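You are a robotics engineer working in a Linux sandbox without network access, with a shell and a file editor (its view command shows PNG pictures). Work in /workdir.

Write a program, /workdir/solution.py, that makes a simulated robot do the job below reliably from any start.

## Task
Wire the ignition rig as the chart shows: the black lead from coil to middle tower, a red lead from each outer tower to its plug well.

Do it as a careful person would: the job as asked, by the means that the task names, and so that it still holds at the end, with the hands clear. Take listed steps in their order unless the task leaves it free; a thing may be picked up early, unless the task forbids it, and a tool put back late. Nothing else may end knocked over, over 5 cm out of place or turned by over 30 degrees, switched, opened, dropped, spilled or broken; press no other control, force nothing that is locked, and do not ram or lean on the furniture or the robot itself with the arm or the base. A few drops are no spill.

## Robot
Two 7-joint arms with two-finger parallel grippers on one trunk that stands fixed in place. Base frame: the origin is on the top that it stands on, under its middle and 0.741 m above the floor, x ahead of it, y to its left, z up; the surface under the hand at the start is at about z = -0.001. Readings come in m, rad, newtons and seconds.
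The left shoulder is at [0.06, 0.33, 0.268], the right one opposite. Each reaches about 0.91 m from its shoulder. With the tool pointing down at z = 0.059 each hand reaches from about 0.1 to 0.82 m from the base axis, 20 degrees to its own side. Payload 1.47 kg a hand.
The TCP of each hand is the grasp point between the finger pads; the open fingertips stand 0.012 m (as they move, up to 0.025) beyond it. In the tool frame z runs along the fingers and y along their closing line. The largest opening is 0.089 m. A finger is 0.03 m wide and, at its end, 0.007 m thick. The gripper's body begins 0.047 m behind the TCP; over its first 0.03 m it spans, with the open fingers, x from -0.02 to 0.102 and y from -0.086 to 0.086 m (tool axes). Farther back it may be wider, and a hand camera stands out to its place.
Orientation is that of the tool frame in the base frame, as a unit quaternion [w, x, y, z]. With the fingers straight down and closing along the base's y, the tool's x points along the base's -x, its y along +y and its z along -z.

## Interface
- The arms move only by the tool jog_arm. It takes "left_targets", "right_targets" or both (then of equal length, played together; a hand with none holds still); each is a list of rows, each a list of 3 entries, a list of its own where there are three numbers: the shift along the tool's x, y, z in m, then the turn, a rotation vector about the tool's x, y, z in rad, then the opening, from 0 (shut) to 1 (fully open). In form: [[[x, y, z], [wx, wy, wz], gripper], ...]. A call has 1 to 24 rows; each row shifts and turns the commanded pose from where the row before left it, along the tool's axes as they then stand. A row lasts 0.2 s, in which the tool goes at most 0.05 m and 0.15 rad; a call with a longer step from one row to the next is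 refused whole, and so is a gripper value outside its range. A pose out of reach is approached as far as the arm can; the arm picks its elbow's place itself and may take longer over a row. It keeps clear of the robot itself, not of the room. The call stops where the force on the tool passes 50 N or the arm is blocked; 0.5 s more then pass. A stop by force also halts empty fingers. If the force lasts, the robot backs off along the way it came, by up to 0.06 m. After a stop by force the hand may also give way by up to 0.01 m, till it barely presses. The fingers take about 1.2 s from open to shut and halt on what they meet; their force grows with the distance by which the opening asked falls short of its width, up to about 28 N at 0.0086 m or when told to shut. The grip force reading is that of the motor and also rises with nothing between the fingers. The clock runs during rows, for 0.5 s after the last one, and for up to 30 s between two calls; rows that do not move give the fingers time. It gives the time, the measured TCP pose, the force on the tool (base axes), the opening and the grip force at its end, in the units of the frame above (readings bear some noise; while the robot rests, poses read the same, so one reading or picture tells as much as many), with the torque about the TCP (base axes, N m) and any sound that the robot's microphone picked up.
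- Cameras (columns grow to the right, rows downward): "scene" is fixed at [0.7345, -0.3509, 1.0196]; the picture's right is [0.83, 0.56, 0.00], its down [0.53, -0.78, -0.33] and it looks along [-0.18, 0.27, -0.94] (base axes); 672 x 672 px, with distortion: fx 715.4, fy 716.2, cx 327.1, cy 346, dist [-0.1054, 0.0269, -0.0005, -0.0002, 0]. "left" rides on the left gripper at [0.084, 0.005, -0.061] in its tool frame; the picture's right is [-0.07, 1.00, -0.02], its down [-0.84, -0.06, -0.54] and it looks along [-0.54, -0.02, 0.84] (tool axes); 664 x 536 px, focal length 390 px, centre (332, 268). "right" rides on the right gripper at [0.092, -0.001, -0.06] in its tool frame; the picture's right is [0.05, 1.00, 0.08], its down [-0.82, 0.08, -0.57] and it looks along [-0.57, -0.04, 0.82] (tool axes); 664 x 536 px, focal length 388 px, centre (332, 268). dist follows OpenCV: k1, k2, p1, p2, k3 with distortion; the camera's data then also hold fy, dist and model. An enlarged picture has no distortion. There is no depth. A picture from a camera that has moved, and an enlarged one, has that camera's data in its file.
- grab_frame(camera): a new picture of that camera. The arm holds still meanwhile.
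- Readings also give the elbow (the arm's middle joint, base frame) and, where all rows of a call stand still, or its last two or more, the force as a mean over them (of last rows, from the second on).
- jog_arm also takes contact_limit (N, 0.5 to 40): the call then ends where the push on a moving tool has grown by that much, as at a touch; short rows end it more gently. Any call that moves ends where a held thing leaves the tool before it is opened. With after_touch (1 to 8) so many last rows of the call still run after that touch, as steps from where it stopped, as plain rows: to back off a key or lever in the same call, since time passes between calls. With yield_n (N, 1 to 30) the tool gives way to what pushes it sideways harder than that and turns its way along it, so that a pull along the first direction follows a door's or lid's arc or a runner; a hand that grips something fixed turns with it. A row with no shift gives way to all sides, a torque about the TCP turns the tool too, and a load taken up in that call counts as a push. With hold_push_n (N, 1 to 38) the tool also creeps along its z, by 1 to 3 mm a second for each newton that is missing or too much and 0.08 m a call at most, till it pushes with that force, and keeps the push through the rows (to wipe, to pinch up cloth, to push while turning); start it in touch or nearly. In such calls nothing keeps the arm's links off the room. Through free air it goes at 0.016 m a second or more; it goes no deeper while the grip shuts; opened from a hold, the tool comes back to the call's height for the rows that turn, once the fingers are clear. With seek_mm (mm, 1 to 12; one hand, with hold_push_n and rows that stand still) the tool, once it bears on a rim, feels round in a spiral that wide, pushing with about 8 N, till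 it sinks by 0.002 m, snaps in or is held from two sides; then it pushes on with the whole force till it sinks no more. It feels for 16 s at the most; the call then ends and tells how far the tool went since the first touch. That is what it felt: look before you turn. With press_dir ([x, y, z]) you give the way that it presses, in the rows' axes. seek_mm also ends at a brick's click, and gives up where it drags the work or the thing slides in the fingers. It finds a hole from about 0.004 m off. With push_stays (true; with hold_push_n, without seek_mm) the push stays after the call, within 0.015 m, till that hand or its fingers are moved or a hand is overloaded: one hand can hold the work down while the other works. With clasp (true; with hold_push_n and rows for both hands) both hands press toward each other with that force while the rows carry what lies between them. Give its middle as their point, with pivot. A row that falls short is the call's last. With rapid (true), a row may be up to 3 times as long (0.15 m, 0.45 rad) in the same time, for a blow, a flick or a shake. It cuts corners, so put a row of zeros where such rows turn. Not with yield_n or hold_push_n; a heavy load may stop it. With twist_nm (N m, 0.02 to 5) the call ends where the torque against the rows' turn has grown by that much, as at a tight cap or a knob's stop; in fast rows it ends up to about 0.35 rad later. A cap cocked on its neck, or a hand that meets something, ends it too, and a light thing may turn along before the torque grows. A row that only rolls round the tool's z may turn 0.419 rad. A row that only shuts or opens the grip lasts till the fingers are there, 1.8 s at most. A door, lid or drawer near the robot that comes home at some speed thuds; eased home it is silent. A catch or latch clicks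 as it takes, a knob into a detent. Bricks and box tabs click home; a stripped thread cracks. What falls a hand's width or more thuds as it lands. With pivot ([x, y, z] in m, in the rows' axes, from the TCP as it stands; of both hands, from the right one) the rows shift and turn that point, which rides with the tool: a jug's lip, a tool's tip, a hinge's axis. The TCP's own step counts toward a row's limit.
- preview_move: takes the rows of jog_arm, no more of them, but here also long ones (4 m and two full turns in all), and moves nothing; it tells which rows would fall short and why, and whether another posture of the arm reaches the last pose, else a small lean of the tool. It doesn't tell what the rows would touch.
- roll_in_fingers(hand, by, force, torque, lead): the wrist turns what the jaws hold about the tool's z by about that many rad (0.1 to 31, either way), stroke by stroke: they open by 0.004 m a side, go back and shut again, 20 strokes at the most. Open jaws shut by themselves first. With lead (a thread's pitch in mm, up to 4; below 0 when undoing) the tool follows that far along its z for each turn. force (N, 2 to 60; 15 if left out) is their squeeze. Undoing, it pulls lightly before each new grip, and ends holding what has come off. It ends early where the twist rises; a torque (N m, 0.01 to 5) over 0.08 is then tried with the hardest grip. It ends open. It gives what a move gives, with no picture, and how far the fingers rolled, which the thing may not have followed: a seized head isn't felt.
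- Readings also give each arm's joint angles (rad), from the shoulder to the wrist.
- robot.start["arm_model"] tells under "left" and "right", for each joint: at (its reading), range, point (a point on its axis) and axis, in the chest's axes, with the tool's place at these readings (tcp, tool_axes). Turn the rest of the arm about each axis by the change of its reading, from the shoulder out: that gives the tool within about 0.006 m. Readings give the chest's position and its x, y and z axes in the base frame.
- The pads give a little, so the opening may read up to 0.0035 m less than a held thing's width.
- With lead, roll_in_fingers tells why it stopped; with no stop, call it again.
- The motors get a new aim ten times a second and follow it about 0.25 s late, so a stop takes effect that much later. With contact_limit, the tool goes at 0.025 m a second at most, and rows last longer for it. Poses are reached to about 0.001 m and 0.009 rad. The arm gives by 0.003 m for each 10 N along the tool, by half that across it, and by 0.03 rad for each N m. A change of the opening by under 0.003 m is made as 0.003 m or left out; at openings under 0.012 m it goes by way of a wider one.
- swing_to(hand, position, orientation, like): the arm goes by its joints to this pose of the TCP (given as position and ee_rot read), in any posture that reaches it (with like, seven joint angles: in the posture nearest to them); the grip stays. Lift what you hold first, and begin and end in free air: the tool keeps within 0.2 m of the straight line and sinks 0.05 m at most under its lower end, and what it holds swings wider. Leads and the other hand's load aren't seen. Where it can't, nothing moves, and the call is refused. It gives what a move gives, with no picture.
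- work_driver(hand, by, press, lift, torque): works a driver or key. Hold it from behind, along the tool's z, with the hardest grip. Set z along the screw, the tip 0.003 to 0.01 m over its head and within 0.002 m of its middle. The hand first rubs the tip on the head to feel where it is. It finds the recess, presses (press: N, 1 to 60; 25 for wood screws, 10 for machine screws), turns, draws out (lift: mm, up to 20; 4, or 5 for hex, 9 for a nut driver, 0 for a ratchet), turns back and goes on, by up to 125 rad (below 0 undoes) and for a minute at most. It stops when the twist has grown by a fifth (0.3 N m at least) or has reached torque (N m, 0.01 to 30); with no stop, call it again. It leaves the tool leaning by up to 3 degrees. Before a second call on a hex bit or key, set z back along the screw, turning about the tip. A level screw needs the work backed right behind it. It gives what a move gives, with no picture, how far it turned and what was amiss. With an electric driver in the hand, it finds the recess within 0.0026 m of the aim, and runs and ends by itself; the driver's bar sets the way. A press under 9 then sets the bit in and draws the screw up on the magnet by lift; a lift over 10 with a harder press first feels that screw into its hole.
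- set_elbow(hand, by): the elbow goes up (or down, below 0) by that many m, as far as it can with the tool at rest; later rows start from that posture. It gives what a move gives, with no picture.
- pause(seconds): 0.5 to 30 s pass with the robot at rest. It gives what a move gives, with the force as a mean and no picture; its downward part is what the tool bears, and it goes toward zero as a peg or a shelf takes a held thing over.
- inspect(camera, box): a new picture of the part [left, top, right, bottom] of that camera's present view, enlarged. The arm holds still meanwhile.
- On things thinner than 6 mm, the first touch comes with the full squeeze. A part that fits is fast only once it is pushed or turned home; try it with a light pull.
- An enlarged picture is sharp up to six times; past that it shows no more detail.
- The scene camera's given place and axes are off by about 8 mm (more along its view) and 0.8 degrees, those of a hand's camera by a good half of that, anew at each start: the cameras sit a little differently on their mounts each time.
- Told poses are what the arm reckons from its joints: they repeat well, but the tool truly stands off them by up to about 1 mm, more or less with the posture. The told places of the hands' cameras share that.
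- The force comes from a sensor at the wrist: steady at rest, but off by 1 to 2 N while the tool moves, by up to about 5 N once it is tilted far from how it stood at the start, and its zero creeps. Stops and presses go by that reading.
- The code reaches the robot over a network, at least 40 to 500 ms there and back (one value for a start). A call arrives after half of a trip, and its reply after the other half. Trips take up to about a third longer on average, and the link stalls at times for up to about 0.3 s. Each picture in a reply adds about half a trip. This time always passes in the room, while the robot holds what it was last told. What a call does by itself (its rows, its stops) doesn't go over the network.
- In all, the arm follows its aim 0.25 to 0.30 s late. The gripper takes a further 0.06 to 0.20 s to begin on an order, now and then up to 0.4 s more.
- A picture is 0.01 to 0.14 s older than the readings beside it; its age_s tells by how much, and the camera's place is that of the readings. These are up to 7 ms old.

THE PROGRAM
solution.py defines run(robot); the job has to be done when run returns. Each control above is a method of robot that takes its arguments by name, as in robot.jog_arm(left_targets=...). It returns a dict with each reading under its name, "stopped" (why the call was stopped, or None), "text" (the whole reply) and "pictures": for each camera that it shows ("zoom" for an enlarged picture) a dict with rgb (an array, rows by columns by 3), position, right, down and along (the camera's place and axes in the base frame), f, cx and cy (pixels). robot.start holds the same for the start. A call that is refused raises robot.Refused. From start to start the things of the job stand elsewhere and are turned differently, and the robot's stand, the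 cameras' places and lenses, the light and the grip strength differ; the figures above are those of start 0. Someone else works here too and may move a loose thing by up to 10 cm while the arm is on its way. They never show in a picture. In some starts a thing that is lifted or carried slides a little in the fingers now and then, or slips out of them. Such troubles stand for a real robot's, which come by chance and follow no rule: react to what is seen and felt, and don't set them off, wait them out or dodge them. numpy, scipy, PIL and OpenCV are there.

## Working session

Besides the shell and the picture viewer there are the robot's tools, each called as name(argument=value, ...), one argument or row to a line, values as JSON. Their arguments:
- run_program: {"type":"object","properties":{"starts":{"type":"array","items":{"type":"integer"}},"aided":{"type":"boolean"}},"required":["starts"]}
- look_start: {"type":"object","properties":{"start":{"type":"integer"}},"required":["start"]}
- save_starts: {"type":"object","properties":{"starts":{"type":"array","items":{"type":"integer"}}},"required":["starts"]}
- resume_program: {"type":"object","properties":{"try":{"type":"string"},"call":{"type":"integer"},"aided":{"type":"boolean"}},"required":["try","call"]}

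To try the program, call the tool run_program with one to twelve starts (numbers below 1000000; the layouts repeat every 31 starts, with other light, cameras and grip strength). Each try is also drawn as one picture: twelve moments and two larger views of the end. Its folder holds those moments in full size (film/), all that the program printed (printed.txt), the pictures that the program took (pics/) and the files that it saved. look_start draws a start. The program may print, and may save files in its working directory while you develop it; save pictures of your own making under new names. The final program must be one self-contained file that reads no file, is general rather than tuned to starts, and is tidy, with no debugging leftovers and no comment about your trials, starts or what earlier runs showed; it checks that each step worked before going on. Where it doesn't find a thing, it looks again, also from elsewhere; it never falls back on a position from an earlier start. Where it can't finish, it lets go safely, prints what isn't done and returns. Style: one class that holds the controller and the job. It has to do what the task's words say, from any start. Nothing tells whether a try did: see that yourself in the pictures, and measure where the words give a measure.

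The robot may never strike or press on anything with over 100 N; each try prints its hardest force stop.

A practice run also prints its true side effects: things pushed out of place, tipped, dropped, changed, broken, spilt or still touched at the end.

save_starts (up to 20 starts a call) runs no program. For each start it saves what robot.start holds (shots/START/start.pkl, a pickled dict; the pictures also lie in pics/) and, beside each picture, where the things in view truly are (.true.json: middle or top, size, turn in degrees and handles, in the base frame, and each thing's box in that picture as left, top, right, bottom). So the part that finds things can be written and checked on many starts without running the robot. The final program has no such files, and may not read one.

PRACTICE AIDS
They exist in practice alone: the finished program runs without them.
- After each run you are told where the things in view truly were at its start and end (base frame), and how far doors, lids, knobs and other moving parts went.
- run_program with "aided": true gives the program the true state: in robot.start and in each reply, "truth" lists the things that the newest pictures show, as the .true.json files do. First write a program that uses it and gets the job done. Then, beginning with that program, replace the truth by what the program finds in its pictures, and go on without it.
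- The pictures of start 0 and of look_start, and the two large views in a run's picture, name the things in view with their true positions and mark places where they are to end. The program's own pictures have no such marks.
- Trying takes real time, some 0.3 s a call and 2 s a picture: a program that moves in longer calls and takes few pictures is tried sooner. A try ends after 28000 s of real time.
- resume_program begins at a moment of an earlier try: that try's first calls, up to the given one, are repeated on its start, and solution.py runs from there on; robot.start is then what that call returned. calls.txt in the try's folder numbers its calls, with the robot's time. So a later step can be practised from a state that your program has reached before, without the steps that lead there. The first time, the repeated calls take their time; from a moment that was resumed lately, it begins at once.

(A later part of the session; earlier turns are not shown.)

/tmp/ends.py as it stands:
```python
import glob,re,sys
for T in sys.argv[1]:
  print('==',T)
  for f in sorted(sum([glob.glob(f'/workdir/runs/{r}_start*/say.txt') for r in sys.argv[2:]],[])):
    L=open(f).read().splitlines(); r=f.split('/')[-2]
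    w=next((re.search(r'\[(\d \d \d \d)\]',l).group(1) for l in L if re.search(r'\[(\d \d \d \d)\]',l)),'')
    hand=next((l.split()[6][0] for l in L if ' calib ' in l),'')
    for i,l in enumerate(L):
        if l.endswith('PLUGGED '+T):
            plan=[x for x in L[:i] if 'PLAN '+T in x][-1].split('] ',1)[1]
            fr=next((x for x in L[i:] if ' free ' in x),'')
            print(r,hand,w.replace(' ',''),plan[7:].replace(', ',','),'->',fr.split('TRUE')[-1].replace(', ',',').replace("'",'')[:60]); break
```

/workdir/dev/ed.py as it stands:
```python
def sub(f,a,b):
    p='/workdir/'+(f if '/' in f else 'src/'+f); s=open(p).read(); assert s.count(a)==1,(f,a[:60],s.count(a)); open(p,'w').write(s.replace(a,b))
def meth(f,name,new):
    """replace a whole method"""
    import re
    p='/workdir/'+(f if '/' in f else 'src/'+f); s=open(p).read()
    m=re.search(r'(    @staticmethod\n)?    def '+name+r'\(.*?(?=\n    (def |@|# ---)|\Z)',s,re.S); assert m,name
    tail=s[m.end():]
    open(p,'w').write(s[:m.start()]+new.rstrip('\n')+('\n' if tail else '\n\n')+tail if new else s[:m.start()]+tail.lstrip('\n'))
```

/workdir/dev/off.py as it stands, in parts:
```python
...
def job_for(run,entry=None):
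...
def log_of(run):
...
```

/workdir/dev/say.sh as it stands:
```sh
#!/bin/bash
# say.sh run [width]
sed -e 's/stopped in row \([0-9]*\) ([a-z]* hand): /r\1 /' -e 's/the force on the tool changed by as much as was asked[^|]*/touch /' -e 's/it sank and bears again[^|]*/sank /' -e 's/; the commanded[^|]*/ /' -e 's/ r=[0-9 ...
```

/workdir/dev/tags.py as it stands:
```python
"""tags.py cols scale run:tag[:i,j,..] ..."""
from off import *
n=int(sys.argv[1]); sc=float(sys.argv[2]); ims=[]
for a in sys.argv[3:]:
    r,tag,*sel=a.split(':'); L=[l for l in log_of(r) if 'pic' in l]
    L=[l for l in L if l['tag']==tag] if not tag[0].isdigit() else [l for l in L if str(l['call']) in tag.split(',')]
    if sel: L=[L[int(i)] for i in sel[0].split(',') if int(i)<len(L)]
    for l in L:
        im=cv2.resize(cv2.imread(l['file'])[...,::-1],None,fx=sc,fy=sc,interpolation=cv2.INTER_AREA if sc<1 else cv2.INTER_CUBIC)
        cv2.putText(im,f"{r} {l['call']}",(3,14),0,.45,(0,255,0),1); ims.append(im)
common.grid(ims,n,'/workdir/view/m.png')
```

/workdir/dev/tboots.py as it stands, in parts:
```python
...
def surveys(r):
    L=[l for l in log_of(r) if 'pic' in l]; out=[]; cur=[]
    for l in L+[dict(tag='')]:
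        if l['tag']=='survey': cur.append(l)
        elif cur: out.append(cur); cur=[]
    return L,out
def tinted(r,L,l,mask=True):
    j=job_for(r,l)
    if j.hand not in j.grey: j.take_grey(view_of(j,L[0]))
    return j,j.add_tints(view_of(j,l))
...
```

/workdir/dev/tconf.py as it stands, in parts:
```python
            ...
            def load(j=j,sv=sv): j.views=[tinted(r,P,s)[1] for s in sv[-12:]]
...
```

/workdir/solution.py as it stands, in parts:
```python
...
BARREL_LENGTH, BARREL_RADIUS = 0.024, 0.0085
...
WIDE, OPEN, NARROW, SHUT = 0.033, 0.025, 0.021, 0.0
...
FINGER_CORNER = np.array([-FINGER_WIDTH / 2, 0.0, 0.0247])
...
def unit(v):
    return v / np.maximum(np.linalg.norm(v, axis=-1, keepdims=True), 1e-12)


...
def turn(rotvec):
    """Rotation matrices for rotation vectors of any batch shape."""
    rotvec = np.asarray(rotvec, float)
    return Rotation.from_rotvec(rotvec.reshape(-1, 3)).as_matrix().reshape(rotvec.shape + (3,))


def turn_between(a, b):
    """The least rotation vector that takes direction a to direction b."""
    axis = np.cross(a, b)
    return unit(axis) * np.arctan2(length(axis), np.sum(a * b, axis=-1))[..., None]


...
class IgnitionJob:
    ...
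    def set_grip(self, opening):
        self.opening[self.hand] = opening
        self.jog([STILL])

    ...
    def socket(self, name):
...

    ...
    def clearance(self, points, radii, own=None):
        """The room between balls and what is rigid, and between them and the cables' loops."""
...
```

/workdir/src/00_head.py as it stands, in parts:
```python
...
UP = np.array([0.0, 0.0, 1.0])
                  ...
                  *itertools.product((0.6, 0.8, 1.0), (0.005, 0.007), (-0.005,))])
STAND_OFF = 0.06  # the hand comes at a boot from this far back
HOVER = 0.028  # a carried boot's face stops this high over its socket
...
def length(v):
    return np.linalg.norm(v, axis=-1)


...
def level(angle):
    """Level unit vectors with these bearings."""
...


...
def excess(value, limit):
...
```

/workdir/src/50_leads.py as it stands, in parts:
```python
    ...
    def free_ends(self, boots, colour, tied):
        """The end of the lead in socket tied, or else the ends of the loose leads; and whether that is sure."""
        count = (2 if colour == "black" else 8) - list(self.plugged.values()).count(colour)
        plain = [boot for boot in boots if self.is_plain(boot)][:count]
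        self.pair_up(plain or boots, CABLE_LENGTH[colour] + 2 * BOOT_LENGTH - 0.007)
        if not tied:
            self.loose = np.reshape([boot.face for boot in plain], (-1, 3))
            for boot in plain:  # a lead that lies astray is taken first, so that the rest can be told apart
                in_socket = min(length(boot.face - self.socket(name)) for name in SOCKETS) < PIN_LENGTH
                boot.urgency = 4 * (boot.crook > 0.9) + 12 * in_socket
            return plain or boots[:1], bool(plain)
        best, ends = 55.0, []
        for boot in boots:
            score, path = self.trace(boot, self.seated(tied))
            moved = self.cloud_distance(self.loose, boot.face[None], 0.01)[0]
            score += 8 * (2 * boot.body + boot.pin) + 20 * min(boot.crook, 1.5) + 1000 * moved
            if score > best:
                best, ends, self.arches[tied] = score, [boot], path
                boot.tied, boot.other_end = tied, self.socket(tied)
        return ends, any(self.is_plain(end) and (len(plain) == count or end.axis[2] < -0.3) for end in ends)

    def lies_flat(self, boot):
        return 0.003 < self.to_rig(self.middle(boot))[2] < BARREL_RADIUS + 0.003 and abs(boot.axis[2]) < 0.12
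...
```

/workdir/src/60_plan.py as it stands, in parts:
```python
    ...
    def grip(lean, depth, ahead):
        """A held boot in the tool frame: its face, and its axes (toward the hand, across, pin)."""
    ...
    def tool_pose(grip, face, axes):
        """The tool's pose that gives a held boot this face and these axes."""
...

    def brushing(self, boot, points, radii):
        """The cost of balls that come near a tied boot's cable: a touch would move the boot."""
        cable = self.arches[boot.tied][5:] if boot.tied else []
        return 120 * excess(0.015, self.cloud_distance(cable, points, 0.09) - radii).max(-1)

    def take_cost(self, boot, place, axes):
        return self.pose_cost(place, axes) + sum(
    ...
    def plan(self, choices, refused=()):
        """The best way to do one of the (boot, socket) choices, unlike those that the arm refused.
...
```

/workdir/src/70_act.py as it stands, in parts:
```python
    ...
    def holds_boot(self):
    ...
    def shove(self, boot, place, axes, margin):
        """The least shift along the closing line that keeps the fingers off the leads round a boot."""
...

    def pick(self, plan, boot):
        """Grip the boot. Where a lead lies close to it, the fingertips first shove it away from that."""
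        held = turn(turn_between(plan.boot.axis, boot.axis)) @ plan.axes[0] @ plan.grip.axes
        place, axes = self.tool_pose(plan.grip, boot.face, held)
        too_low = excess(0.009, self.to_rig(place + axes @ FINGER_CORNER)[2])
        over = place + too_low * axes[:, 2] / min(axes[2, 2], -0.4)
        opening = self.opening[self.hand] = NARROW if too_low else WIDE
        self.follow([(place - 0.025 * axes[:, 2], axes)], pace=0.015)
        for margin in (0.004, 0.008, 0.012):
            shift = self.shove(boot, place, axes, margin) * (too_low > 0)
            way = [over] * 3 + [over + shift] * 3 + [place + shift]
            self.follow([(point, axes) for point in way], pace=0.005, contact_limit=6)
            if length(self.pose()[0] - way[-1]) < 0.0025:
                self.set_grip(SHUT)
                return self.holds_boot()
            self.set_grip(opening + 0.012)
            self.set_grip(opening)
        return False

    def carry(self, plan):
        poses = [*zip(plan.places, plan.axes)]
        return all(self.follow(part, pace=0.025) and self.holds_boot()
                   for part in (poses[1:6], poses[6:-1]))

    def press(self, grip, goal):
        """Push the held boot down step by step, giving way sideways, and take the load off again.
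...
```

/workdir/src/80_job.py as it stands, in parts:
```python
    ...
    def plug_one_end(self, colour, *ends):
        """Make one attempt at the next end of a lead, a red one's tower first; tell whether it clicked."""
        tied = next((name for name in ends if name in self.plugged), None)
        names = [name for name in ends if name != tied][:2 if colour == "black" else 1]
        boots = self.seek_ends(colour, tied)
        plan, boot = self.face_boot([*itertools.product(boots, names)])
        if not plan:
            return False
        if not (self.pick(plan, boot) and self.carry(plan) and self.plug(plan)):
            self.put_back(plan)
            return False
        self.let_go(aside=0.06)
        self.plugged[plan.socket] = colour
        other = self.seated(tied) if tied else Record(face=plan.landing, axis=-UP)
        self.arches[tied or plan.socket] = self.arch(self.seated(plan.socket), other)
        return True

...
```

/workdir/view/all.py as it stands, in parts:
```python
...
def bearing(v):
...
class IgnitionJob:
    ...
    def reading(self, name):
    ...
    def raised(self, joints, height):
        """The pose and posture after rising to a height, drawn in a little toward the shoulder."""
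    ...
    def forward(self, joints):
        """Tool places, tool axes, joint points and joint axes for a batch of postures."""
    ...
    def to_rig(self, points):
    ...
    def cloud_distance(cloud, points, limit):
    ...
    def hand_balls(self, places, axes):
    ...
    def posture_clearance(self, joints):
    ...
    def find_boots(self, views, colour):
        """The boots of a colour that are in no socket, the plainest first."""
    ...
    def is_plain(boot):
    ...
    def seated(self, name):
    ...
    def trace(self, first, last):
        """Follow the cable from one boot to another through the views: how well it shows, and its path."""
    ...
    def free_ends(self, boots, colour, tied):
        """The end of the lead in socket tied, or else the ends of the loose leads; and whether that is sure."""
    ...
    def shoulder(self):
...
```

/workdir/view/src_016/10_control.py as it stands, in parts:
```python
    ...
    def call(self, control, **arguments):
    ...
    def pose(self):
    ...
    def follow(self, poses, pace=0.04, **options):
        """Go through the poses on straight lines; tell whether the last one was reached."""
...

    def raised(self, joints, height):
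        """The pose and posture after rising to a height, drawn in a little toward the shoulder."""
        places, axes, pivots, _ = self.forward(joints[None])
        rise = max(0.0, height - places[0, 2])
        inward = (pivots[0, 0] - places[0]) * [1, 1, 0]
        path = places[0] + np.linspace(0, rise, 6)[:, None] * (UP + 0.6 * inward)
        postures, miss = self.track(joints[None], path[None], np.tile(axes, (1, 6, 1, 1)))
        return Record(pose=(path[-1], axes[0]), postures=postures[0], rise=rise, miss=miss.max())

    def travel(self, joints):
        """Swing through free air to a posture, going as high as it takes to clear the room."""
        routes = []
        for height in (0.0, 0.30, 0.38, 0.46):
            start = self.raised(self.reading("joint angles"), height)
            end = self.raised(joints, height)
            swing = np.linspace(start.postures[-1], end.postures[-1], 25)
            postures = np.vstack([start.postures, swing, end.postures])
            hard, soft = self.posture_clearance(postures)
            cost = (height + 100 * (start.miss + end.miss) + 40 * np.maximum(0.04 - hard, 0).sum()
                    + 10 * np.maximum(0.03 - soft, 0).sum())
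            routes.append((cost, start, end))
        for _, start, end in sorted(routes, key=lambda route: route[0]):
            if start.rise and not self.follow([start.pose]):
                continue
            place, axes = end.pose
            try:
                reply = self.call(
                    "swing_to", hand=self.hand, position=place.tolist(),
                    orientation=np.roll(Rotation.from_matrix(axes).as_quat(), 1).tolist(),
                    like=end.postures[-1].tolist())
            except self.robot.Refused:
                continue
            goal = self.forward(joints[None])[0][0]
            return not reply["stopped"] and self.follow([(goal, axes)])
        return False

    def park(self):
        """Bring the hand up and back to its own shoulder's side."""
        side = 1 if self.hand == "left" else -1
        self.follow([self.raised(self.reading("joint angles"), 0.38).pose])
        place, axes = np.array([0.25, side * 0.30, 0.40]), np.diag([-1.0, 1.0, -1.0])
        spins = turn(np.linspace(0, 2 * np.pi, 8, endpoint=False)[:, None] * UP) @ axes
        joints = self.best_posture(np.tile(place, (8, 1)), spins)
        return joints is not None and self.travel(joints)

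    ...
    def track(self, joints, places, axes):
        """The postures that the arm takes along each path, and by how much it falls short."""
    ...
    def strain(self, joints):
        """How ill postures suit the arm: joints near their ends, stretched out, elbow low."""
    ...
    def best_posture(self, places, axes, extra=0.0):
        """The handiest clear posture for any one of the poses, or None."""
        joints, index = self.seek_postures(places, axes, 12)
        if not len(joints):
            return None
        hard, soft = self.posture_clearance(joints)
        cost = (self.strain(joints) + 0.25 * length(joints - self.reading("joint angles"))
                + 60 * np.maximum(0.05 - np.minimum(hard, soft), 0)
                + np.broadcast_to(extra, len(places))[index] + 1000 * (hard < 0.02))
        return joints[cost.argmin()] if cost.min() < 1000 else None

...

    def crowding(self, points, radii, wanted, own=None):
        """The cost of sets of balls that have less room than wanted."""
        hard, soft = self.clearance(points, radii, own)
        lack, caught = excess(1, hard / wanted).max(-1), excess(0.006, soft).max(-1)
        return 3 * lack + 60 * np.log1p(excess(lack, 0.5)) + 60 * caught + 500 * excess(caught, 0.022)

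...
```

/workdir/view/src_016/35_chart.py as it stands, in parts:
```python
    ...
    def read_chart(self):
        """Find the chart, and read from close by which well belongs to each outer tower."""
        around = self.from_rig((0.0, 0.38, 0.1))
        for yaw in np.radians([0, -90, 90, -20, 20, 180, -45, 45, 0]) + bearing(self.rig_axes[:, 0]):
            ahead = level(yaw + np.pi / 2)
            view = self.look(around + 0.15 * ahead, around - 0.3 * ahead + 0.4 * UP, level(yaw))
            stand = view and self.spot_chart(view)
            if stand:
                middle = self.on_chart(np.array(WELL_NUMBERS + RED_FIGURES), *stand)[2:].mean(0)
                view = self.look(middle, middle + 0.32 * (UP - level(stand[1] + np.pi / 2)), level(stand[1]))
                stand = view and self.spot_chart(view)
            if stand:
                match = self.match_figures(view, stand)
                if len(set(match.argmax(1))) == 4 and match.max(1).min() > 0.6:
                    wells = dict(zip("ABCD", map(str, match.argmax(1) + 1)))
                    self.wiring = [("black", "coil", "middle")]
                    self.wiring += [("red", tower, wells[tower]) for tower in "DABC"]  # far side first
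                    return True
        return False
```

```bash
cd /workdir && for r in 014_start0 014_start2 016_start10 016_start11 016_start19 016_start6 018_start13 018_start16 018_start18 018_start28; do echo "== $r"; dev/say.sh $r 135 | sed -n '/PLUGGED A/,/PLUGGED 1/p' | grep -E "PLAN|gauge|press|FAILED|odd|PLUGGED 1" | head -9; done
```

```text
== 014_start0
[262 t=402] PLAN 1 [176,189,7] c4.8 g30/8.1/4 r0 side86 
[272 t=428] gauge ([2.2,-0.5,-0.8],2deg 0.78/0.81) (err,[0.9,-0.0,-0.0],tilt,1)
[275 t=432] press False 15.2 15.4:12/2 15.4:2/0
[283 t=442] press True -0.8 7 11.2:3/1 4.2:27/2
[283 t=442] PLUGGED 1
== 014_start2
[244 t=413] PLAN 1 [126,146,13] c3.6 g26/10.3/4 r11 side70 
[254 t=439] gauge ([-1.9,-0.3,0.1],7deg 0.78/0.81) (err,[-1.7,0.4,0.6],tilt,2)
[264 t=453] press True -1.5 9 12.2:2/2 5.5:25/3
[264 t=453] PLUGGED 1
== 016_start10
[206 t=330] PLAN 1 [176,155,8] c3.9 g29/10.3/4 r0 side72 
[220 t=357] PICK FAILED 0.0336
[235 t=373] PLAN 1 [149,167,8] c4.5 g29/8.9/4 r0 side71 
[246 t=401] gauge ([-0.7,-0.2,0.9],-3deg 0.88/0.84) (err,[0.4,0.6,0.3],tilt,3)
[255 t=412] press True [-0.2,-0.2,-19.0] -0.1 8 0.2,-0.6,14.3:1,2,5 1.1,-0.6,4.1:2,3,11
[255 t=412] PLUGGED 1
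== 016_start11
[225 t=413] PLAN 1 [204,143,9] c4.2 g28/9.1/4 r0 side113 
[240 t=452] gauge ([-0.1,-0.0,-0.4],-2deg 0.86/0.83) (err,[-0.1,0.4,0.2],tilt,2)
[248 t=464] press True [0.3,0.5,-18.3] -0.9 7 -0.5,0.1,13.5:-1,-1,1 -0.6,0.1,1.4:-0,-3,14
[248 t=464] PLUGGED 1
== 016_start19
[242 t=377] PLAN 1 [222,174,7] c3.3 g27/13.5/4 r0 side65 
[252 t=403] gauge ([1.4,0.2,0.2],0deg 0.89/0.83) (err,[-0.6,0.4,-0.4],tilt,1)
[263 t=418] press True [0.1,-0.2,-19.4] 0.0 10 -0.5,-0.0,14.7:0,2,4 -0.5,0.7,4.1:2,3,19
[263 t=418] PLUGGED 1
== 016_start6
[228 t=352] PLAN 1 [116,176,8] c2.3 g27/14.0/4 r-15 side74 
[238 t=377] gauge ([0.0,-0.1,0.4],0deg 0.83/0.84) (err,[0.1,0.1,-0.7],tilt,1)
[248 t=390] press True [-0.3,-0.6,-19.1] -0.1 9 0.1,0.1,12.0:1,2,3 0.2,0.3,4.1:2,3,22
[248 t=390] PLUGGED 1
== 018_start13
[216 t=358] PLAN 1 [66,150,8] c6.3 g25/7.2/3 r8 side92 
[227 t=389] gauge ([-1.2,0.2,0.5],-6deg 0.87/0.84) (err,[0.0,0.0,-0.0],tilt,6)
[234 t=399] press True [0.1,0.6,-19.1] -0.1 6 0.2,0.1,12.0:2,-1,2 0.6,0.2,4.6:0,-2,16
[234 t=399] PLUGGED 1
== 018_start16
[255 t=437] PLAN 1 [147,171,8] c2.4 g28/14.0/5 r-4 side116 
[269 t=474] gauge ([1.7,-0.1,-0.9],-0deg 0.88/0.84) (err,[-0.4,-0.3,0.4],tilt,1)
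[272 t=478] press False [0.0,0.7,-19.6] 14.2 0.2,0.3,14.2:1,-3,8 0.2,0.1,14.1:-1,-3,2
[274 t=480] gauge ([1.4,-0.5,-0.2],-0deg 0.88/0.84) (err,[-0.3,-0.2,0.9],tilt,0)
[282 t=492] press True [1.4,-0.2,-18.8] -0.9 7 0.7,0.0,14.0:-2,-0,5 -0.1,-0.7,3.4:0,-3,13
[282 t=492] PLUGGED 1
== 018_start18
[218 t=345] PLAN 1 [160,188,7] c2.3 g26/13.2/4 r1 side110 
[229 t=372] gauge ([0.5,0.2,0.7],4deg 0.86/0.73) (err,[0.4,0.0,0.6],tilt,4)
[236 t=381] press True [0.1,0.6,-19.0] -0.3 6 -0.7,-0.1,12.1:-1,-1,1 -0.4,-0.3,4.2:-0,-1,12
[236 t=381] PLUGGED 1
== 018_start28
[215 t=383] PLAN 1 [222,181,8] c3.1 g34/14.0/4 r2 side114 
[226 t=414] gauge ([-1.2,0.3,-2.7],-1deg 0.83/0.83) (err,[0.6,-0.9,-0.7],tilt,2)
[233 t=424] press True [-0.4,0.7,-19.0] 0.6 6 0.2,0.7,13.6:1,-3,8 0.4,0.4,4.8:-1,-2,17
[233 t=424] PLUGGED 1
```

```bash
cd /workdir && python /tmp/ends.py BC 016 018 | cut -c1-130
```

```text
== B
016_start10 l 1342 [168,190,8] c3.6 g45/6.8/-6 r0 side58 [-133,161] ->  [(r,[-126,115,24],33)]
016_start11 r 1342 [-166,207,9] c3.7 g12/6.3/2 r0 side145 [167,197] ->  [(r,[185,169,11],73)]
016_start17 l 1342 [168,124,9] c3.1 g11/7.0/2 r1 side55 [-176,119] ->  [(r,[-156,79,25],24)]
016_start19 l 1342 [166,127,7] c3.2 g9/5.8/3 r1 side62 [-122,143] ->  [(r,[-101,81,23],39)]
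016_start20 l 1342 [157,178,8] c3.0 g10/5.8/2 r0 side62 [-113,153] ->  [(r,[-112,116,23],40)]
016_start21 l 1342 [337,150,8] c3.5 g60/6.4/-6 r0 side55 [-167,150] ->  [(r,[-223,150,24],36)]
016_start5 r 1342 [-337,123,8] c3.2 g60/7.0/-5 r0 side137 [187,138] ->  []
016_start6 l 1342 [337,204,7] c3.8 g10/5.4/2 r0 side50 [-135,199] ->  [(r,[-120,163,27],10)]
016_start7 r 1342 [-167,205,8] c4.0 g10/5.6/5 r0 side142 [167,174] ->  [(r,[162,148,20],48)]
016_start8 r 1342 [-166,151,9] c3.1 g60/7.0/-5 r-1 side142 [171,154] ->  [(r,[212,138,25],32)]
018_start11 r 1342 [237,197,9] c2.9 g60/7.0/-4 r0 side62 [-127,164] ->  [(r,[-164,157,28],15)]
018_start13 r 1342 [-166,221,8] c3.7 g11/6.0/-4 r0 side139 [149,179] ->  [(r,[152,139,18],53)]
018_start14 r 1342 [-166,204,8] c4.0 g60/6.7/-6 r0 side134 [177,157] ->  [(r,[181,147,20],47)]
018_start16 r 1342 [-166,205,8] c3.5 g12/6.3/2 r0 side144 [169,206] ->  [(r,[186,182,28],13)]
018_start18 r 1342 [-167,214,9] c3.8 g10/6.1/2 r0 side149 [161,184] ->  [(r,[184,145,23],40)]
018_start22 l 1342 [336,150,8] c3.5 g60/6.7/-4 r0 side64 [-141,151] ->  [(r,[-197,158,25],28)]
018_start28 r 1342 [-167,208,9] c3.3 g13/6.8/1 r0 side147 [176,171] ->  [(r,[187,149,19],47)]
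018_start7 r 1342 [-164,205,8] c3.7 g10/5.8/3 r-1 side146 [183,197] ->  [(r,[195,161,24],33)]
== C
016_start10 l 1342 [167,123,8] c4.9 g38/6.1/-5 r2 side71 [-138,143] ->  [(r,[-116,93,27],15)]
016_start17 l 1342 [338,150,8] c3.4 g60/6.5/-2 r-0 side49 [-96,152] ->  [(r,[-117,144,26],11)]
016_start19 l 1342 [158,162,7] c4.0 g9/5.0/-3 r0 side73 [-92,142] ->  [(r,[-85,76,27],16)]
016_start20 l 1342 [169,117,7] c4.6 g8/4.0/5 r6 side65 [-110,145] ->  [(r,[-92,102,25],32)]
016_start21 l 1342 [167,127,7] c3.5 g10/5.0/4 r2 side68 [-100,142] ->  [(r,[-64,61,27],26)]
016_start5 r 1342 [336,150,8] c3.7 g59/6.4/-6 r0 side68 [-102,151] ->  [(r,[-97,138,9],80)]
016_start6 l 1342 [167,123,9] c3.8 g10/5.6/0 r3 side55 [-153,133] ->  [(r,[-188,102,24],32)]
016_start7 r 1342 [336,151,9] c4.2 g58/7.3/-5 r-2 side80 [-145,152] ->  [(r,[-141,134,16],61)]
016_start8 r 1342 [-167,204,8] c7.2 g55/6.7/-6 r0 side106 [232,172] ->  [(r,[245,131,21],44)]
018_start11 r 1342 [167,124,8] c4.9 g55/7.0/-3 r1 side86 [-132,121] ->  [(r,[-175,133,25],32)]
018_start13 r 1342 [-380,123,8] c7.6 g45/6.3/-6 r0 side111 [239,151] ->  [(r,[151,77,9],81)]
018_start14 r 1342 [-167,153,8] c7.0 g42/6.9/-5 r0 side110 [242,151] ->  [(r,[224,94,11],71)]
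018_start16 r 1342 [-336,124,8] c6.5 g44/7.0/-6 r-0 side111 [240,149] ->  []
018_start18 r 1342 [-340,123,8] c6.5 g14/6.4/4 r0 side112 [239,150] ->  []
018_start22 l 1342 [167,124,8] c3.8 g9/5.0/-3 r3 side67 [-108,133] ->  [(r,[-71,60,25],26)]
018_start28 r 1342 [337,154,8] c6.1 g53/7.0/-3 r-0 side88 [-166,152] ->  [(r,[-199,124,13],64)]
018_start7 r 1342 [338,148,9] c4.3 g53/7.6/-6 r0 side80 [-144,154] ->  [(r,[-169,153,14],64)]
```

```bash
cd /workdir && dev/say.sh 018_start23 260 | sed -n '/PLUGGED A/,$p' | grep -v REFUSED | head -24; grep -n "^\[261" runs/018_start23/say.txt; sed -n 255,282p runs/018_start23/calls.txt | tr '\n' ';'; cd dev; python - <<'E'
from off import *
L=log_of('018_start23')
for l in L:
    if 'pic' in l and 230<l['call']<282:
        j=job_for('018_start23',l); print(l['call'],l['tag'],(j.to_rig(l['pose'][0])*1e3).round(),(l['pose'][1][:,2]@j.rig_axes).round(2),l['q'])
print(j.rig_origin,bearing(j.rig_axes[:,0]),j.to_rig(j.shoulder()))
E
```

```text
[230 t=412] PLUGGED A
[246 t=430] free red A 1 UNSURE ([335,99,21],t44,0.65/0.04) TRUE [(r,[336,97,22],43)]
[246 t=430] LOOK ROUND red [343,98,13]
[260 t=461] free red A 1  ([335,98,21],t43,0.82/0.81) TRUE [(r,[336,97,22],43)]
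[260 t=461] PLAN 1 [344,97,12] c4.5 g28/14.0/4 r53 side66 
[261 t=478] swing_to STOP stopped (left hand): the force on the tool passed its limit at 54 N (the readings are from after the stop); th  F [-1.9 -0.1 -0.1] at [267,53,129]
[261 t=478] SWING DIFFERS [ 0.15  0.27  1.19  2.43 -0.6   1.43 -1.04] [ 0.269 -0.049  0.639  2.454 -0.44   1.414 -0.237]
[261 t=478] PLAN 1 [344,97,12] c4.5 g29/14.0/4 r47 side67 
[262 t=485] SWING DIFFERS [ 1.28 -0.01  0.04  2.53 -0.43  1.24 -1.27] [ 0.483 -0.003  0.84   2.532 -0.429  1.243 -1.272]
[265 t=486] confirm None (err,[1.9,31.3,12.2],96)
[280 t=504] RIG MOVED [-13.7,9.7,0.0]
[280 t=504] LOOK ROUND black [85,0,112]
[295 t=527] LOOK ROUND black [195,0,106]
[308 t=550] LOOK ROUND red [109,-24,102]
[321 t=572] LOOK ROUND red [-130,0,64]
[333 t=590] LOOK ROUND red [61,-24,102]
[345 t=610] CAME OUT {D,A,coil,middle,2}
[345 t=610] free black None 1 UNSURE ([264,393,94],t137,0.50/0.00) TRUE []
[345 t=610] LOOK ROUND black [256,396,103]
[360 t=655] free black None 1 UNSURE ([261,121,38],t104,0.46/-0.00) TRUE []
[372 t=694] free black None 1 UNSURE ([261,121,38],t104,0.45/-0.00) TRUE []
[372 t=694] LOOK ROUND black [258,109,41]
[386 t=743] free black None 1 UNSURE ([261,121,38],t104,0.45/-0.00) TRUE []
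[386 t=743] PLAN middle [258,109,41] c3.5 g23/14.0/3 r-45 side-104 [158,154]
49:[261 t=478 r=1103 c=87] swing_to STOP stopped (left hand): the force on the tool passed its limit at 54 N (the readings are from after the stop); th | heard None F [-1.9 -0.1 -0.1] at [267, 53, 129]
50:[261 t=478 r=1103 c=87] SWING DIFFERS [ 0.15  0.27  1.19  2.43 -0.6   1.43 -1.04] [ 0.269 -0.049  0.639  2.454 -0.44   1.414 -0.237]
51:[261 t=478 r=1109 c=91] PLAN 1 [344, 97, 12] c4.5 g29/14.0/4 r47 side67 
255 454.3 s jog_arm;256 454.6 s grab_frame;257 456.6 s jog_arm;258 459.0 s swing_to;259 460.6 s jog_arm;260 460.8 s grab_frame;261 477.8 s swing_to;262 484.6 s swing_to;263 485.8 s jog_arm;264 486.1 s preview_move;265 486.3 s inspect;266 487.4 s jog_arm;267 489.8 s jog_arm;268 490.0 s inspect;269 492.7 s swing_to;270 493.9 s jog_arm;271 494.2 s grab_frame;272 495.9 s swing_to;273 497.1 s jog_arm;274 497.4 s grab_frame;275 498.9 s swing_to;276 500.1 s jog_arm;277 500.3 s grab_frame;278 502.5 s swing_to;279 503.7 s jog_arm;280 503.9 s grab_frame;281 507.1 s swing_to;282 508.2 s jog_arm;233 scene [  4.  48. 173.] [ 0.58 -0.55 -0.61] [ 0.607  1.257 -0.597  0.396  0.023  2.334 -0.754]
237 survey [-64.  13. 406.] [ 0.02  0.51 -0.86] [ 0.279  0.522 -0.515  0.929  0.785  1.868 -1.508]
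240 survey [-40. 185. 352.] [-0.    0.1  -0.99] [ 0.801  0.496 -0.517  1.059  0.337  1.613 -1.159]
243 survey [106. 252. 353.] [-0.06 -0.14 -0.99] [ 1.056  0.147 -0.262  1.487 -0.105  1.555 -1.25 ]
246 survey [152.  31. 445.] [-0.27  0.45 -0.85] [ 0.745 -0.672 -0.438  2.093  0.129  1.279 -1.26 ]
249 survey [416.  92. 226.] [-0.16 -0.21 -0.96] [ 1.454 -1.035 -0.037  2.768 -0.246  1.576 -2.611]
253 survey [342. 211. 201.] [ 0.15 -0.29 -0.94] [ 1.133 -0.234 -0.005  2.313 -0.031  1.395 -0.845]
256 survey [206. 169. 159.] [ 0.47 -0.55 -0.69] [ 1.312  0.499 -0.593  1.719  0.045  1.789  1.543]
260 survey [313. -25. 191.] [ 0.14  0.31 -0.94] [ 0.59  -1.002 -0.585  2.794 -0.154  1.365  1.887]
265 confirm [344. 146.  86.] [-0.18 -0.63 -0.76] [ 0.482 -0.01   0.838  2.532 -0.426  1.244 -1.278]
268 scene [362. 210. 172.] [-0.19 -0.62 -0.76] [ 0.543 -0.024  0.89   2.251 -0.328  1.536 -1.321]
271 survey [-62.  10. 411.] [ 0.02  0.51 -0.86] [-0.332  0.515  0.557  0.958  0.274  1.723 -1.293]
274 survey [-35. 188. 337.] [-0.01  0.07 -1.  ] [ 0.117  0.478  0.578  1.148 -0.197  1.539 -0.888]
277 survey [106. 269. 346.] [-0.06 -0.18 -0.98] [ 0.291  0.265  0.698  1.405 -0.337  1.634 -1.065]
280 survey [154.  35. 424.] [-0.28  0.44 -0.85] [ 0.162 -0.611 -0.065  2.157  0.438  1.311 -1.545]
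[0.563 0.222 0.007] 3.026123267799528 [ 0.513 -0.05   0.261]
```

```bash
cd /workdir/dev; python - <<'E'
from off import *
L=log_of('018_start23')
l=[l for l in L if l['call']==260 and 'pic' in l][0]
l=[l for l in L if l['call']==260][-1]
j=job_for('018_start23',l)
q1=np.array([0.15,0.27,1.19,2.43,-0.6,1.43,-1.04])
for height in (0,.3,.38,.46):
    s=j.raised(j.reading('joint angles'),height); e=j.raised(q1,height)
    P=np.vstack([s.postures,np.linspace(s.postures[-1],e.postures[-1],25),e.postures])
    hard,soft=j.posture_clearance(P)
    print(height,s.miss,e.miss,height+100*(s.miss+e.miss)+40*np.maximum(.04-hard,0).sum()+10*np.maximum(.03-soft,0).sum(),hard.min(),soft.min())
    if not height: print((hard*1e3).round(),(soft*1e3).round())
q=np.array([[0.269,-0.049,0.639,2.454,-0.44,1.414,-0.237]])
p,R,piv,_=j.forward(q); print(j.posture_clearance(q),j.to_rig(p),j.rig_axes.T@R[0],j.to_rig(piv[0]))
b,r=j.hand_balls(p[0],R[0]); print(j.to_rig(b[-1]))
E
python tags.py 3 0.7 018_start23:233,256,260,268,271,280
```

```text
0 0.0 0.0 7.840761231551475 0.029490365418841646 -0.023670853237807474
[50. 50. 50. 50. 50. 50. 50. 50. 50. 50. 50. 50. 50. 50. 50. 50. 50. 41. 34. 40. 50. 47. 42. 43. 50. 50. 50. 50. 50. 43. 29. 29. 29. 29. 29. 29. 29.] [ 36.  36.  36.  36.  36.  36.  36.  36.  36.  36.  36.  36.  36.  36.  36.  15. -11. -15.  -3. -24.  -9.   4.  15.  10.  -1.  -7.  -1.  -3.  -1.  15.  36.  36.  36.
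  36.  36.  36.  36.]
0.3 1.9874451433681866e-08 0.00024409316916257077 25.218344869836514 -0.04054682502302255 0.0363731510784258
0.38 6.773078516441708e-08 0.0013579436122013128 30.13600455428145 -0.04991565554107144 0.0363731510784258
0.46 1.8772105937014598e-07 0.004682910684474756 32.339572988545896 -0.05526024627872961 0.0363731510784258
[[ 0.04 ]
 [-0.007]] [[0.267 0.053 0.13 ]] [[-0.285  0.955  0.082]
 [ 0.654  0.256 -0.711]
 [-0.7   -0.149 -0.698]] [[ 0.513 -0.05   0.261]
 [ 0.513 -0.05   0.261]
 [ 0.527 -0.052  0.553]
 [ 0.49  -0.014  0.555]
 [ 0.285  0.185  0.351]
 [ 0.285  0.185  0.351]
 [ 0.255  0.159  0.234]]
[0.231 0.168 0.112]
```

View /workdir/view/m.png

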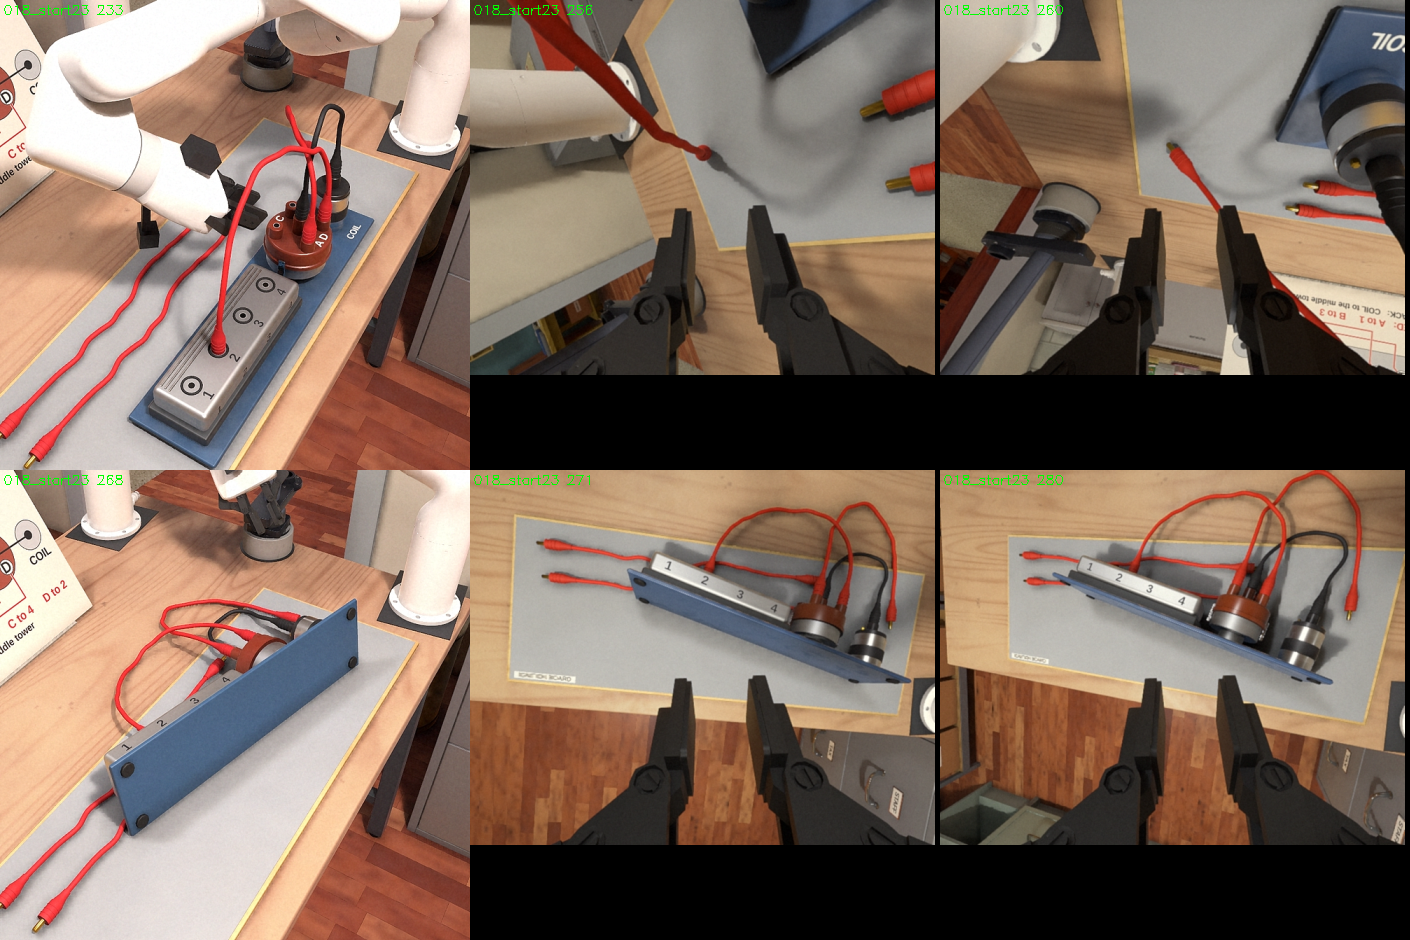

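```bash
cd /workdir/dev; cat tends.py mkcache.py two.sh ed.py | head -120
```

```text
from tboots import *
for r in sys.argv[1:]:
    L,SS=surveys(r); C=pickle.load(open(f'/workdir/runs/{r}/boots.pkl','rb')); o1=[]
    for ls in SS:
        js,vs=zip(*[tinted(r,L,l) for l in ls[:4]]); j=js[-1]; j.views=list(vs); P=list(j.plugged)
        if len(P)%2:
            T=truths(ls[:4]); B=C[ls[0]['call']]
            for b in B: b.crook=np.inf; b.urgency=0
            tr=j.trace
            def trace(b,l):
                s=tr(b,l); b.s=s[0]+8*(2*b.body+b.pin)+20*min(b.crook,1.5)+1000*j.cloud_distance(j.loose,b.face[None],.01)[0]; return s
            j.trace=trace
            E=j.free_ends(B,j.plugged[P[-1]],P[-1])[0]
            if not E: o1.append('NONE%d'%ls[0]['call']); continue
            b=E[0]; e=min(length(t['centre']-j.middle(b)) for t in T)*1e3
            o1.append('%s%.0f(%.0f,%.0f)'%(P[-1][0],b.s,max([x.s for x in B if x is not b and x.crook>.9],default=-99),max([x.s for x in B if x.crook<.9],default=-99))+('' if e<4 else '!!%d e%.0f q%.1f'%(ls[0]['call'],e,2*b.body+b.pin)))
    print(r[-7:],*o1,flush=True)
"""cache found boots for the logged surveys"""
from tboots import *
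for r in sys.argv[1:]:
    L,SS=surveys(r); out=[]
    for ls in SS:
        js,vs=zip(*[tinted(r,L,l) for l in ls[:4]]); j=js[-1]
        if len(j.plugged)%2: out.append((ls[0]['call'],j.find_boots(vs,list(j.plugged.values())[-1])))
    pickle.dump(dict(out),open(f'/workdir/runs/{r}/boots.pkl','wb'))
#!/bin/bash
export OMP_NUM_THREADS=1; cd /workdir/dev
python $1 014_start{0,1,2,3,9,12} 016_start{5,6,7} > ../view/t1.txt 2>&1 & python $1 016_start{8,10,11,13,14,17,19,20,21} > ../view/t2.txt 2>&1; wait; cat ../view/t1.txt ../view/t2.txt
def sub(f,a,b):
    p='/workdir/'+(f if '/' in f else 'src/'+f); s=open(p).read(); assert s.count(a)==1,(f,a[:60],s.count(a)); open(p,'w').write(s.replace(a,b))
def meth(f,name,new):
    """replace a whole method"""
    import re
    p='/workdir/'+(f if '/' in f else 'src/'+f); s=open(p).read()
    m=re.search(r'(    @staticmethod\n)?    def '+name+r'\(.*?(?=\n    (def |@|# ---)|\Z)',s,re.S); assert m,name
    tail=s[m.end():]
    open(p,'w').write(s[:m.start()]+new.rstrip('\n')+('\n' if tail else '\n\n')+tail if new else s[:m.start()]+tail.lstrip('\n'))
```

```bash
cd /workdir/dev; export OMP_NUM_THREADS=1; cp -r ../src ../view/src_018; (python mkcache.py 018_start{15,11,13,14,7} && python tends.py 018_start{15,11,13,14,7}) > ../view/t1.txt 2>&1 & (python mkcache.py 018_start{16,18,22,25,28} && python tends.py 018_start{16,18,22,25,28}) > ../view/t2.txt 2>&1; wait; cat ../view/t1.txt ../view/t2.txt; cat tboots.py | head -30
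```

```text
start15 m80(48,-99) D77(30,22) NONE206
start11 m84(51,-99) D73(-99,24) A81(-99,-9) B74(52,-7) C79(54,-99)
start13 m80(44,-99) D76(-99,21) A68(52,-3) B85(51,-3) C80(50,-99)
start14 m75(18,-99) D79(-99,13) A75(43,-7) B86(45,2) C78(61,-99)
_start7 m75(36,-99) D74(67,-11) D67(-99,-7) D68(-99,-8) D72(-99,-4) D67(-99,-4) A74(39,21) B80(43,0) C77(50,-99)
start16 m81(28,-99) D86(4,9) A67(42,32) B85(48,-3) C84(59,-99)
start18 m78(6,-99) D78(-99,0) A69(45,30) B82(48,-9) C79(63,-99)
start22 m74(35,-99) D73(-99,-14) A71(32,20) B78(48,-11) C73(52,-99)
start25 m74(-13,-99) D74(42,-7) A69(-99,-11) A71(-99,-11) A68(-99,-12) A65(35,-12) A63(19,-12) A62(20,-12) A67(21,-9)
start28 m68(-61,-99) D78(-99,-7) A68(49,34) B87(56,2) C87(58,-99)
from off import *
import time
def surveys(r):
    L=[l for l in log_of(r) if 'pic' in l]; out=[]; cur=[]
    for l in L+[dict(tag='')]:
        if l['tag']=='survey': cur.append(l)
        elif cur: out.append(cur); cur=[]
    return L,out
def tinted(r,L,l,mask=True):
    j=job_for(r,l)
    if j.hand not in j.grey: j.take_grey(view_of(j,L[0]))
    return j,j.add_tints(view_of(j,l))
def truths(ls):
    T={tuple(x['centre']):x for l in ls for x in l['truth'] or [] if 'boot' in x['name']}
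    out=[]
    for t in T.values():
        if all(length(np.array(t['centre'])-o['centre'])>.004 for o in out): out.append(t)
    return out
def report(j,B,T,c):
    T=[t for t in T if t['name'].startswith(c) and min(length(t['centre']-j.socket(n)-.012*UP) for n in SOCKETS)>.006]
    ok=[];bad=[];used=[]
    for b in B:
        t=min(T,key=lambda t:length(t['centre']-j.middle(b))) if T else None; e=length(t['centre']-j.middle(b))*1000 if T else 99
        if e<6: ok.append('%.2f/%.2f:%.1f'%(b.body,b.pin,e)+('(t%d %d)'%(t['tilt'],np.degrees(np.arccos(-b.axis[2]))) if t['tilt']<85 else '')); used.append(t)
        else: bad.append('%.2f/%.2f%s'%(b.body,b.pin,(j.to_rig(j.middle(b))*1000).round().astype(int).tolist()))
    sc=lambda s:2*float(s[:4])+float(s.split('/')[1][:4])
    if os.environ.get('BRIEF'): ok=[s for s in ok if sc(s)<1.7]; bad=[s for s in bad if sc(s)>1.35]
    miss=['| MISS %s t%d'%((j.to_rig(np.array(t['centre']))*1000).round(),t['tilt']) for t in T if t not in used]
    if ok or bad or miss: print('  ',j.label,c,*ok,'| FALSE' if bad else '',*bad[:4],*miss,flush=True)
if __name__=='__main__':
```

```bash
cd /workdir/dev; export OMP_NUM_THREADS=1; python - <<'E'
from tboots import *
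r='018_start15'
L,SS=surveys(r); C=pickle.load(open(f'/workdir/runs/{r}/boots.pkl','rb'))
for ls in SS:
  if ls[0]['call']==206:
    for sel in (ls[:4],ls[:8],ls[8:12]):
        js,vs=zip(*[tinted(r,L,l) for l in sel]); j=js[-1]; j.views=list(vs); B=j.find_boots(vs,'red')
        j.free_ends(B,'red','A')
        for b in B:
            s=j.trace(b,j.seated('A'))[0]
            print((j.to_rig(b.face)*1e3).round(),'%.2f %.2f crook %.1f trace %.0f moved %.0f'%(b.body,b.pin,b.crook,s,1000*j.cloud_distance(j.loose,b.face[None],.01)[0]),j.is_plain(b))
        print()
E
```

```text
[-160.  256.   -0.] 0.86 0.74 crook 0.4 trace -50 moved 0 True
[-167.  154.    8.] 0.86 0.66 crook 0.0 trace -35 moved 0 True
[ 99. 129.   9.] 0.85 0.64 crook inf trace -14 moved 10 True
[338. 205.   8.] 0.86 0.60 crook 0.4 trace -41 moved 1 True
[337. 151.   8.] 0.84 0.60 crook 0.0 trace -33 moved 0 True
[-137.  -39.   61.] 0.51 -0.00 crook inf trace -35 moved 10 False

[-160.  256.   -1.] 0.84 0.66 crook 0.4 trace -49 moved 1 True
[-167.  154.    7.] 0.83 0.62 crook 0.0 trace -43 moved 1 True
[338. 150.   7.] 0.81 0.58 crook 0.0 trace -43 moved 1 True
[338. 205.   7.] 0.82 0.56 crook 0.4 trace -55 moved 2 True
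[ 99. 129.   8.] 0.76 0.58 crook inf trace -16 moved 10 True
[295. 202.  17.] 0.38 0.05 crook inf trace -61 moved 10 False

[-160.  256.   -0.] 0.86 0.73 crook 0.4 trace -49 moved 0 True
[-167.  154.    8.] 0.86 0.69 crook 0.0 trace -35 moved 0 True
[ 99. 129.   8.] 0.85 0.67 crook inf trace -9 moved 10 True
[338. 150.   8.] 0.85 0.61 crook 0.0 trace -30 moved 0 True
[338. 205.   8.] 0.83 0.48 crook 0.4 trace -38 moved 1 True
[ 27. -25. 215.] 0.35 0.36 crook inf trace -14 moved 10 False
```

```bash
cd /workdir/dev; python - <<'E'
from ed import *
meth('10_control.py','raised','''    def raised(self, joints, height):
        """The clearest straight way up from a posture to a height: where it ends, and its cost."""
        places, axes, pivots, _ = self.forward(joints[None])
        rise = excess(height, places[0, 2])
        drifts = np.vstack([(pivots[0, 0] - places[0]) * [1, 1, 0], level(np.arange(6) * np.pi / 3)])
        paths = places + np.linspace(0, rise * (UP + 0.6 * drifts), 8, axis=1)
        postures, misses = self.track(np.tile(joints, (7, 1)), paths, np.tile(axes, (7, 8, 1, 1)))
        costs = (100 * misses.max(1) + 0.1 * self.strain(postures[:, -1])
                 + self.risk(postures.reshape(-1, 7)).reshape(misses.shape).sum(1))
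        best = costs.argmin()
        return Record(pose=(paths[best, -1], axes[0]), joints=postures[best, -1], rise=rise, cost=costs[best])
''')
meth('10_control.py','travel','''    def travel(self, joints):
        """Swing through free air to a posture, going as high as it takes to clear the room."""
        routes = []
        for height in (0.0, 0.30, OVER_LOOPS, OVER_LOOPS + 0.08):
            start, end = self.raised(self.reading("joint angles"), height), self.raised(joints, height)
            swing = np.linspace(start.joints, end.joints, 25)
            if height >= OVER_LOOPS or self.posture_clearance(swing).min() > 0.025:
                routes.append((height + start.cost + self.risk(swing).sum() + end.cost, start, end))
        for _, start, end in sorted(routes, key=lambda route: route[0]):
            if length(self.pose()[0] - start.pose[0]) > 0.01 and not self.follow([start.pose]):
                continue
            place, axes = end.pose
            orientation = np.roll(Rotation.from_matrix(axes).as_quat(), 1)
            try:
                reply = self.call("swing_to", hand=self.hand, position=place.tolist(),
                                  orientation=orientation.tolist(), like=end.joints.tolist())
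            except self.robot.Refused:
                continue
            return not reply["stopped"] and self.follow([(self.forward(joints[None])[0][0], axes)])
        return False
''')
sub('10_control.py','self.reading("joint angles"), 0.38).pose','self.reading("joint angles"), OVER_LOOPS).pose')
sub('00_head.py','STAND_OFF = 0.06','OVER_LOOPS = 0.38  # at this height the hand is clear of all that stands on the rig\nSTAND_OFF = 0.06')
sub('10_control.py','''        hard, soft = self.posture_clearance(joints)
        cost = (self.strain(joints) + 0.25 * length(joints - self.reading("joint angles"))
                + 60 * np.maximum(0.05 - np.minimum(hard, soft), 0)
                + np.broadcast_to(extra, len(places))[index] + 1000 * (hard < 0.02))
''','''        room = self.posture_clearance(joints).min(0)
        cost = (self.strain(joints) + 0.25 * length(joints - self.reading("joint angles"))
                + 60 * excess(0.05, room) + np.broadcast_to(extra, len(places))[index] + 1000 * (room < 0.025))
''')
sub('10_control.py','''    def crowding(self''','''    def risk(self, joints):
        hard, soft = self.posture_clearance(joints)
        return 40 * excess(0.04, hard) + 10 * excess(0.03, soft) + 200 * excess(0.005, soft)

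    def crowding(self''')
sub('50_leads.py','best, ends = 55.0, []','best, ends = 30.0 if len(plain) == count else 55.0, []')
sub('35_chart.py','''                    self.wiring = [("black", "coil", "middle")]
                    self.wiring += [("red", tower, wells[tower]) for tower in "DABC"]  # far side first
''','''                    # The far side comes first. Loops then hem A in, so its lead begins at the well.
                    self.wiring = [("black", "coil", "middle"), ("red", "D", wells["D"]), ("red", wells["A"], "A"),
                                   ("red", "B", wells["B"]), ("red", "C", wells["C"])]
''')
sub('80_job.py',"Make one attempt at the next end of a lead, a red one's tower first; tell whether it clicked.","Make one attempt at the next end of a lead; tell whether it clicked.")
E
python - <<'E'
from off import *
import time
L=log_of('018_start23')
l=[l for l in L if l['call']==260][-1]
j=job_for('018_start23',l)
q1=np.array([0.15,0.27,1.19,2.43,-0.6,1.43,-1.04]); t=time.time()
for height in (0,.3,.38,.46):
    s=j.raised(j.reading('joint angles'),height); e=j.raised(q1,height)
    P=np.linspace(s.joints,e.joints,25)
    print(height,s.cost,e.cost,j.risk(P).sum(),j.posture_clearance(P).min(1),j.to_rig(s.pose[0]),j.to_rig(e.pose[0]))
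print(time.time()-t)
E
```

```text
0 0.004892009999999979 3.3630830659706734 30.350678803815413 [ 0.029 -0.024] [ 0.313 -0.026  0.191] [0.341 0.149 0.082]
0.3 5.349073987027915e-07 1.1062817688713864 0.0 [0.05  0.036] [ 0.253 -0.033  0.293] [0.266 0.251 0.293]
0.38 3.213455560178816e-06 0.8629344973200702 0.0 [0.05  0.036] [ 0.335 -0.028  0.373] [0.237 0.289 0.373]
0.46 7.279397531353391e-06 1.5327108596055907 0.0 [0.05  0.036] [ 0.344 -0.029  0.453] [0.12  0.124 0.453]
0.11953520774841309
```

```bash
cd /workdir/dev; python - <<'E'
from ed import *
meth('70_act.py','pick','''    def pick(self, plan, boot):
        """Grip the boot. Where a lead lies close to it, the fingertips first shove it away from that.

        If they come down on something, they try it with a level run-up, which pushes that off."""
        held = turn(turn_between(plan.boot.axis, boot.axis)) @ plan.axes[0] @ plan.grip.axes
        place, axes = self.tool_pose(plan.grip, boot.face, held)
        too_low = excess(0.009, self.to_rig(place + axes @ FINGER_CORNER)[2])
        over = place + too_low * axes[:, 2] / min(axes[2, 2], -0.4)
        between = unit(np.cross(axes[:, 1], UP))
        opening = self.opening[self.hand] = NARROW if too_low else WIDE
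        for margin, run_up in [(0.004, 0), (0.008, 0), (0.008, 0.04), (0.008, -0.05), (0.012, 0.08)]:
            start = over - run_up * np.sign(between @ axes[:, 2]) * between
            if run_up and self.clearance(*self.hand_balls(start, axes))[0].min() < 0.001:
                continue
            shift = self.shove(boot, place, axes, margin) * (too_low > 0)
            way = [*np.repeat([start, over, over + shift + 0.002 * unit(shift), over + shift], 2, axis=0)]
            self.follow([(point - 0.02 * axes[:, 2], axes) for point in (over, start)], pace=0.015)
            self.follow([(point, axes) for point in way + [place + shift]], pace=0.005, contact_limit=6)
            if length(self.pose()[0] - place - shift) < 0.0025:
                self.set_grip(SHUT)
                return self.holds_boot()
            self.set_grip(opening + 0.012)
            self.set_grip(opening)
        return False
''')
meth('60_plan.py','brushing','''    def brushing(self, boot, points, radii):
        """The cost of balls that come near a tied boot's cable, or near the boots that lie round it."""
        clouds = [(self.arches[boot.tied][5:], 120), (boot.others, 250)] if boot.tied else []
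        return sum(weight * excess(0.015, self.cloud_distance(cloud, points, 0.09) - radii).max(-1)
                   for cloud, weight in clouds)
''')
sub('50_leads.py','''                boot.tied, boot.other_end = tied, self.socket(tied)
''','''                boot.tied, boot.other_end = tied, self.socket(tied)
                boot.others = np.array([other.face - back * other.axis for other in plain if other is not boot
                                        for back in np.linspace(0, BARREL_LENGTH, 5)])
''')
E
python mk.py run_full.py; cd ..; python -m pyflakes solution.py 2>/dev/null | head
```

```text
(no output)
```

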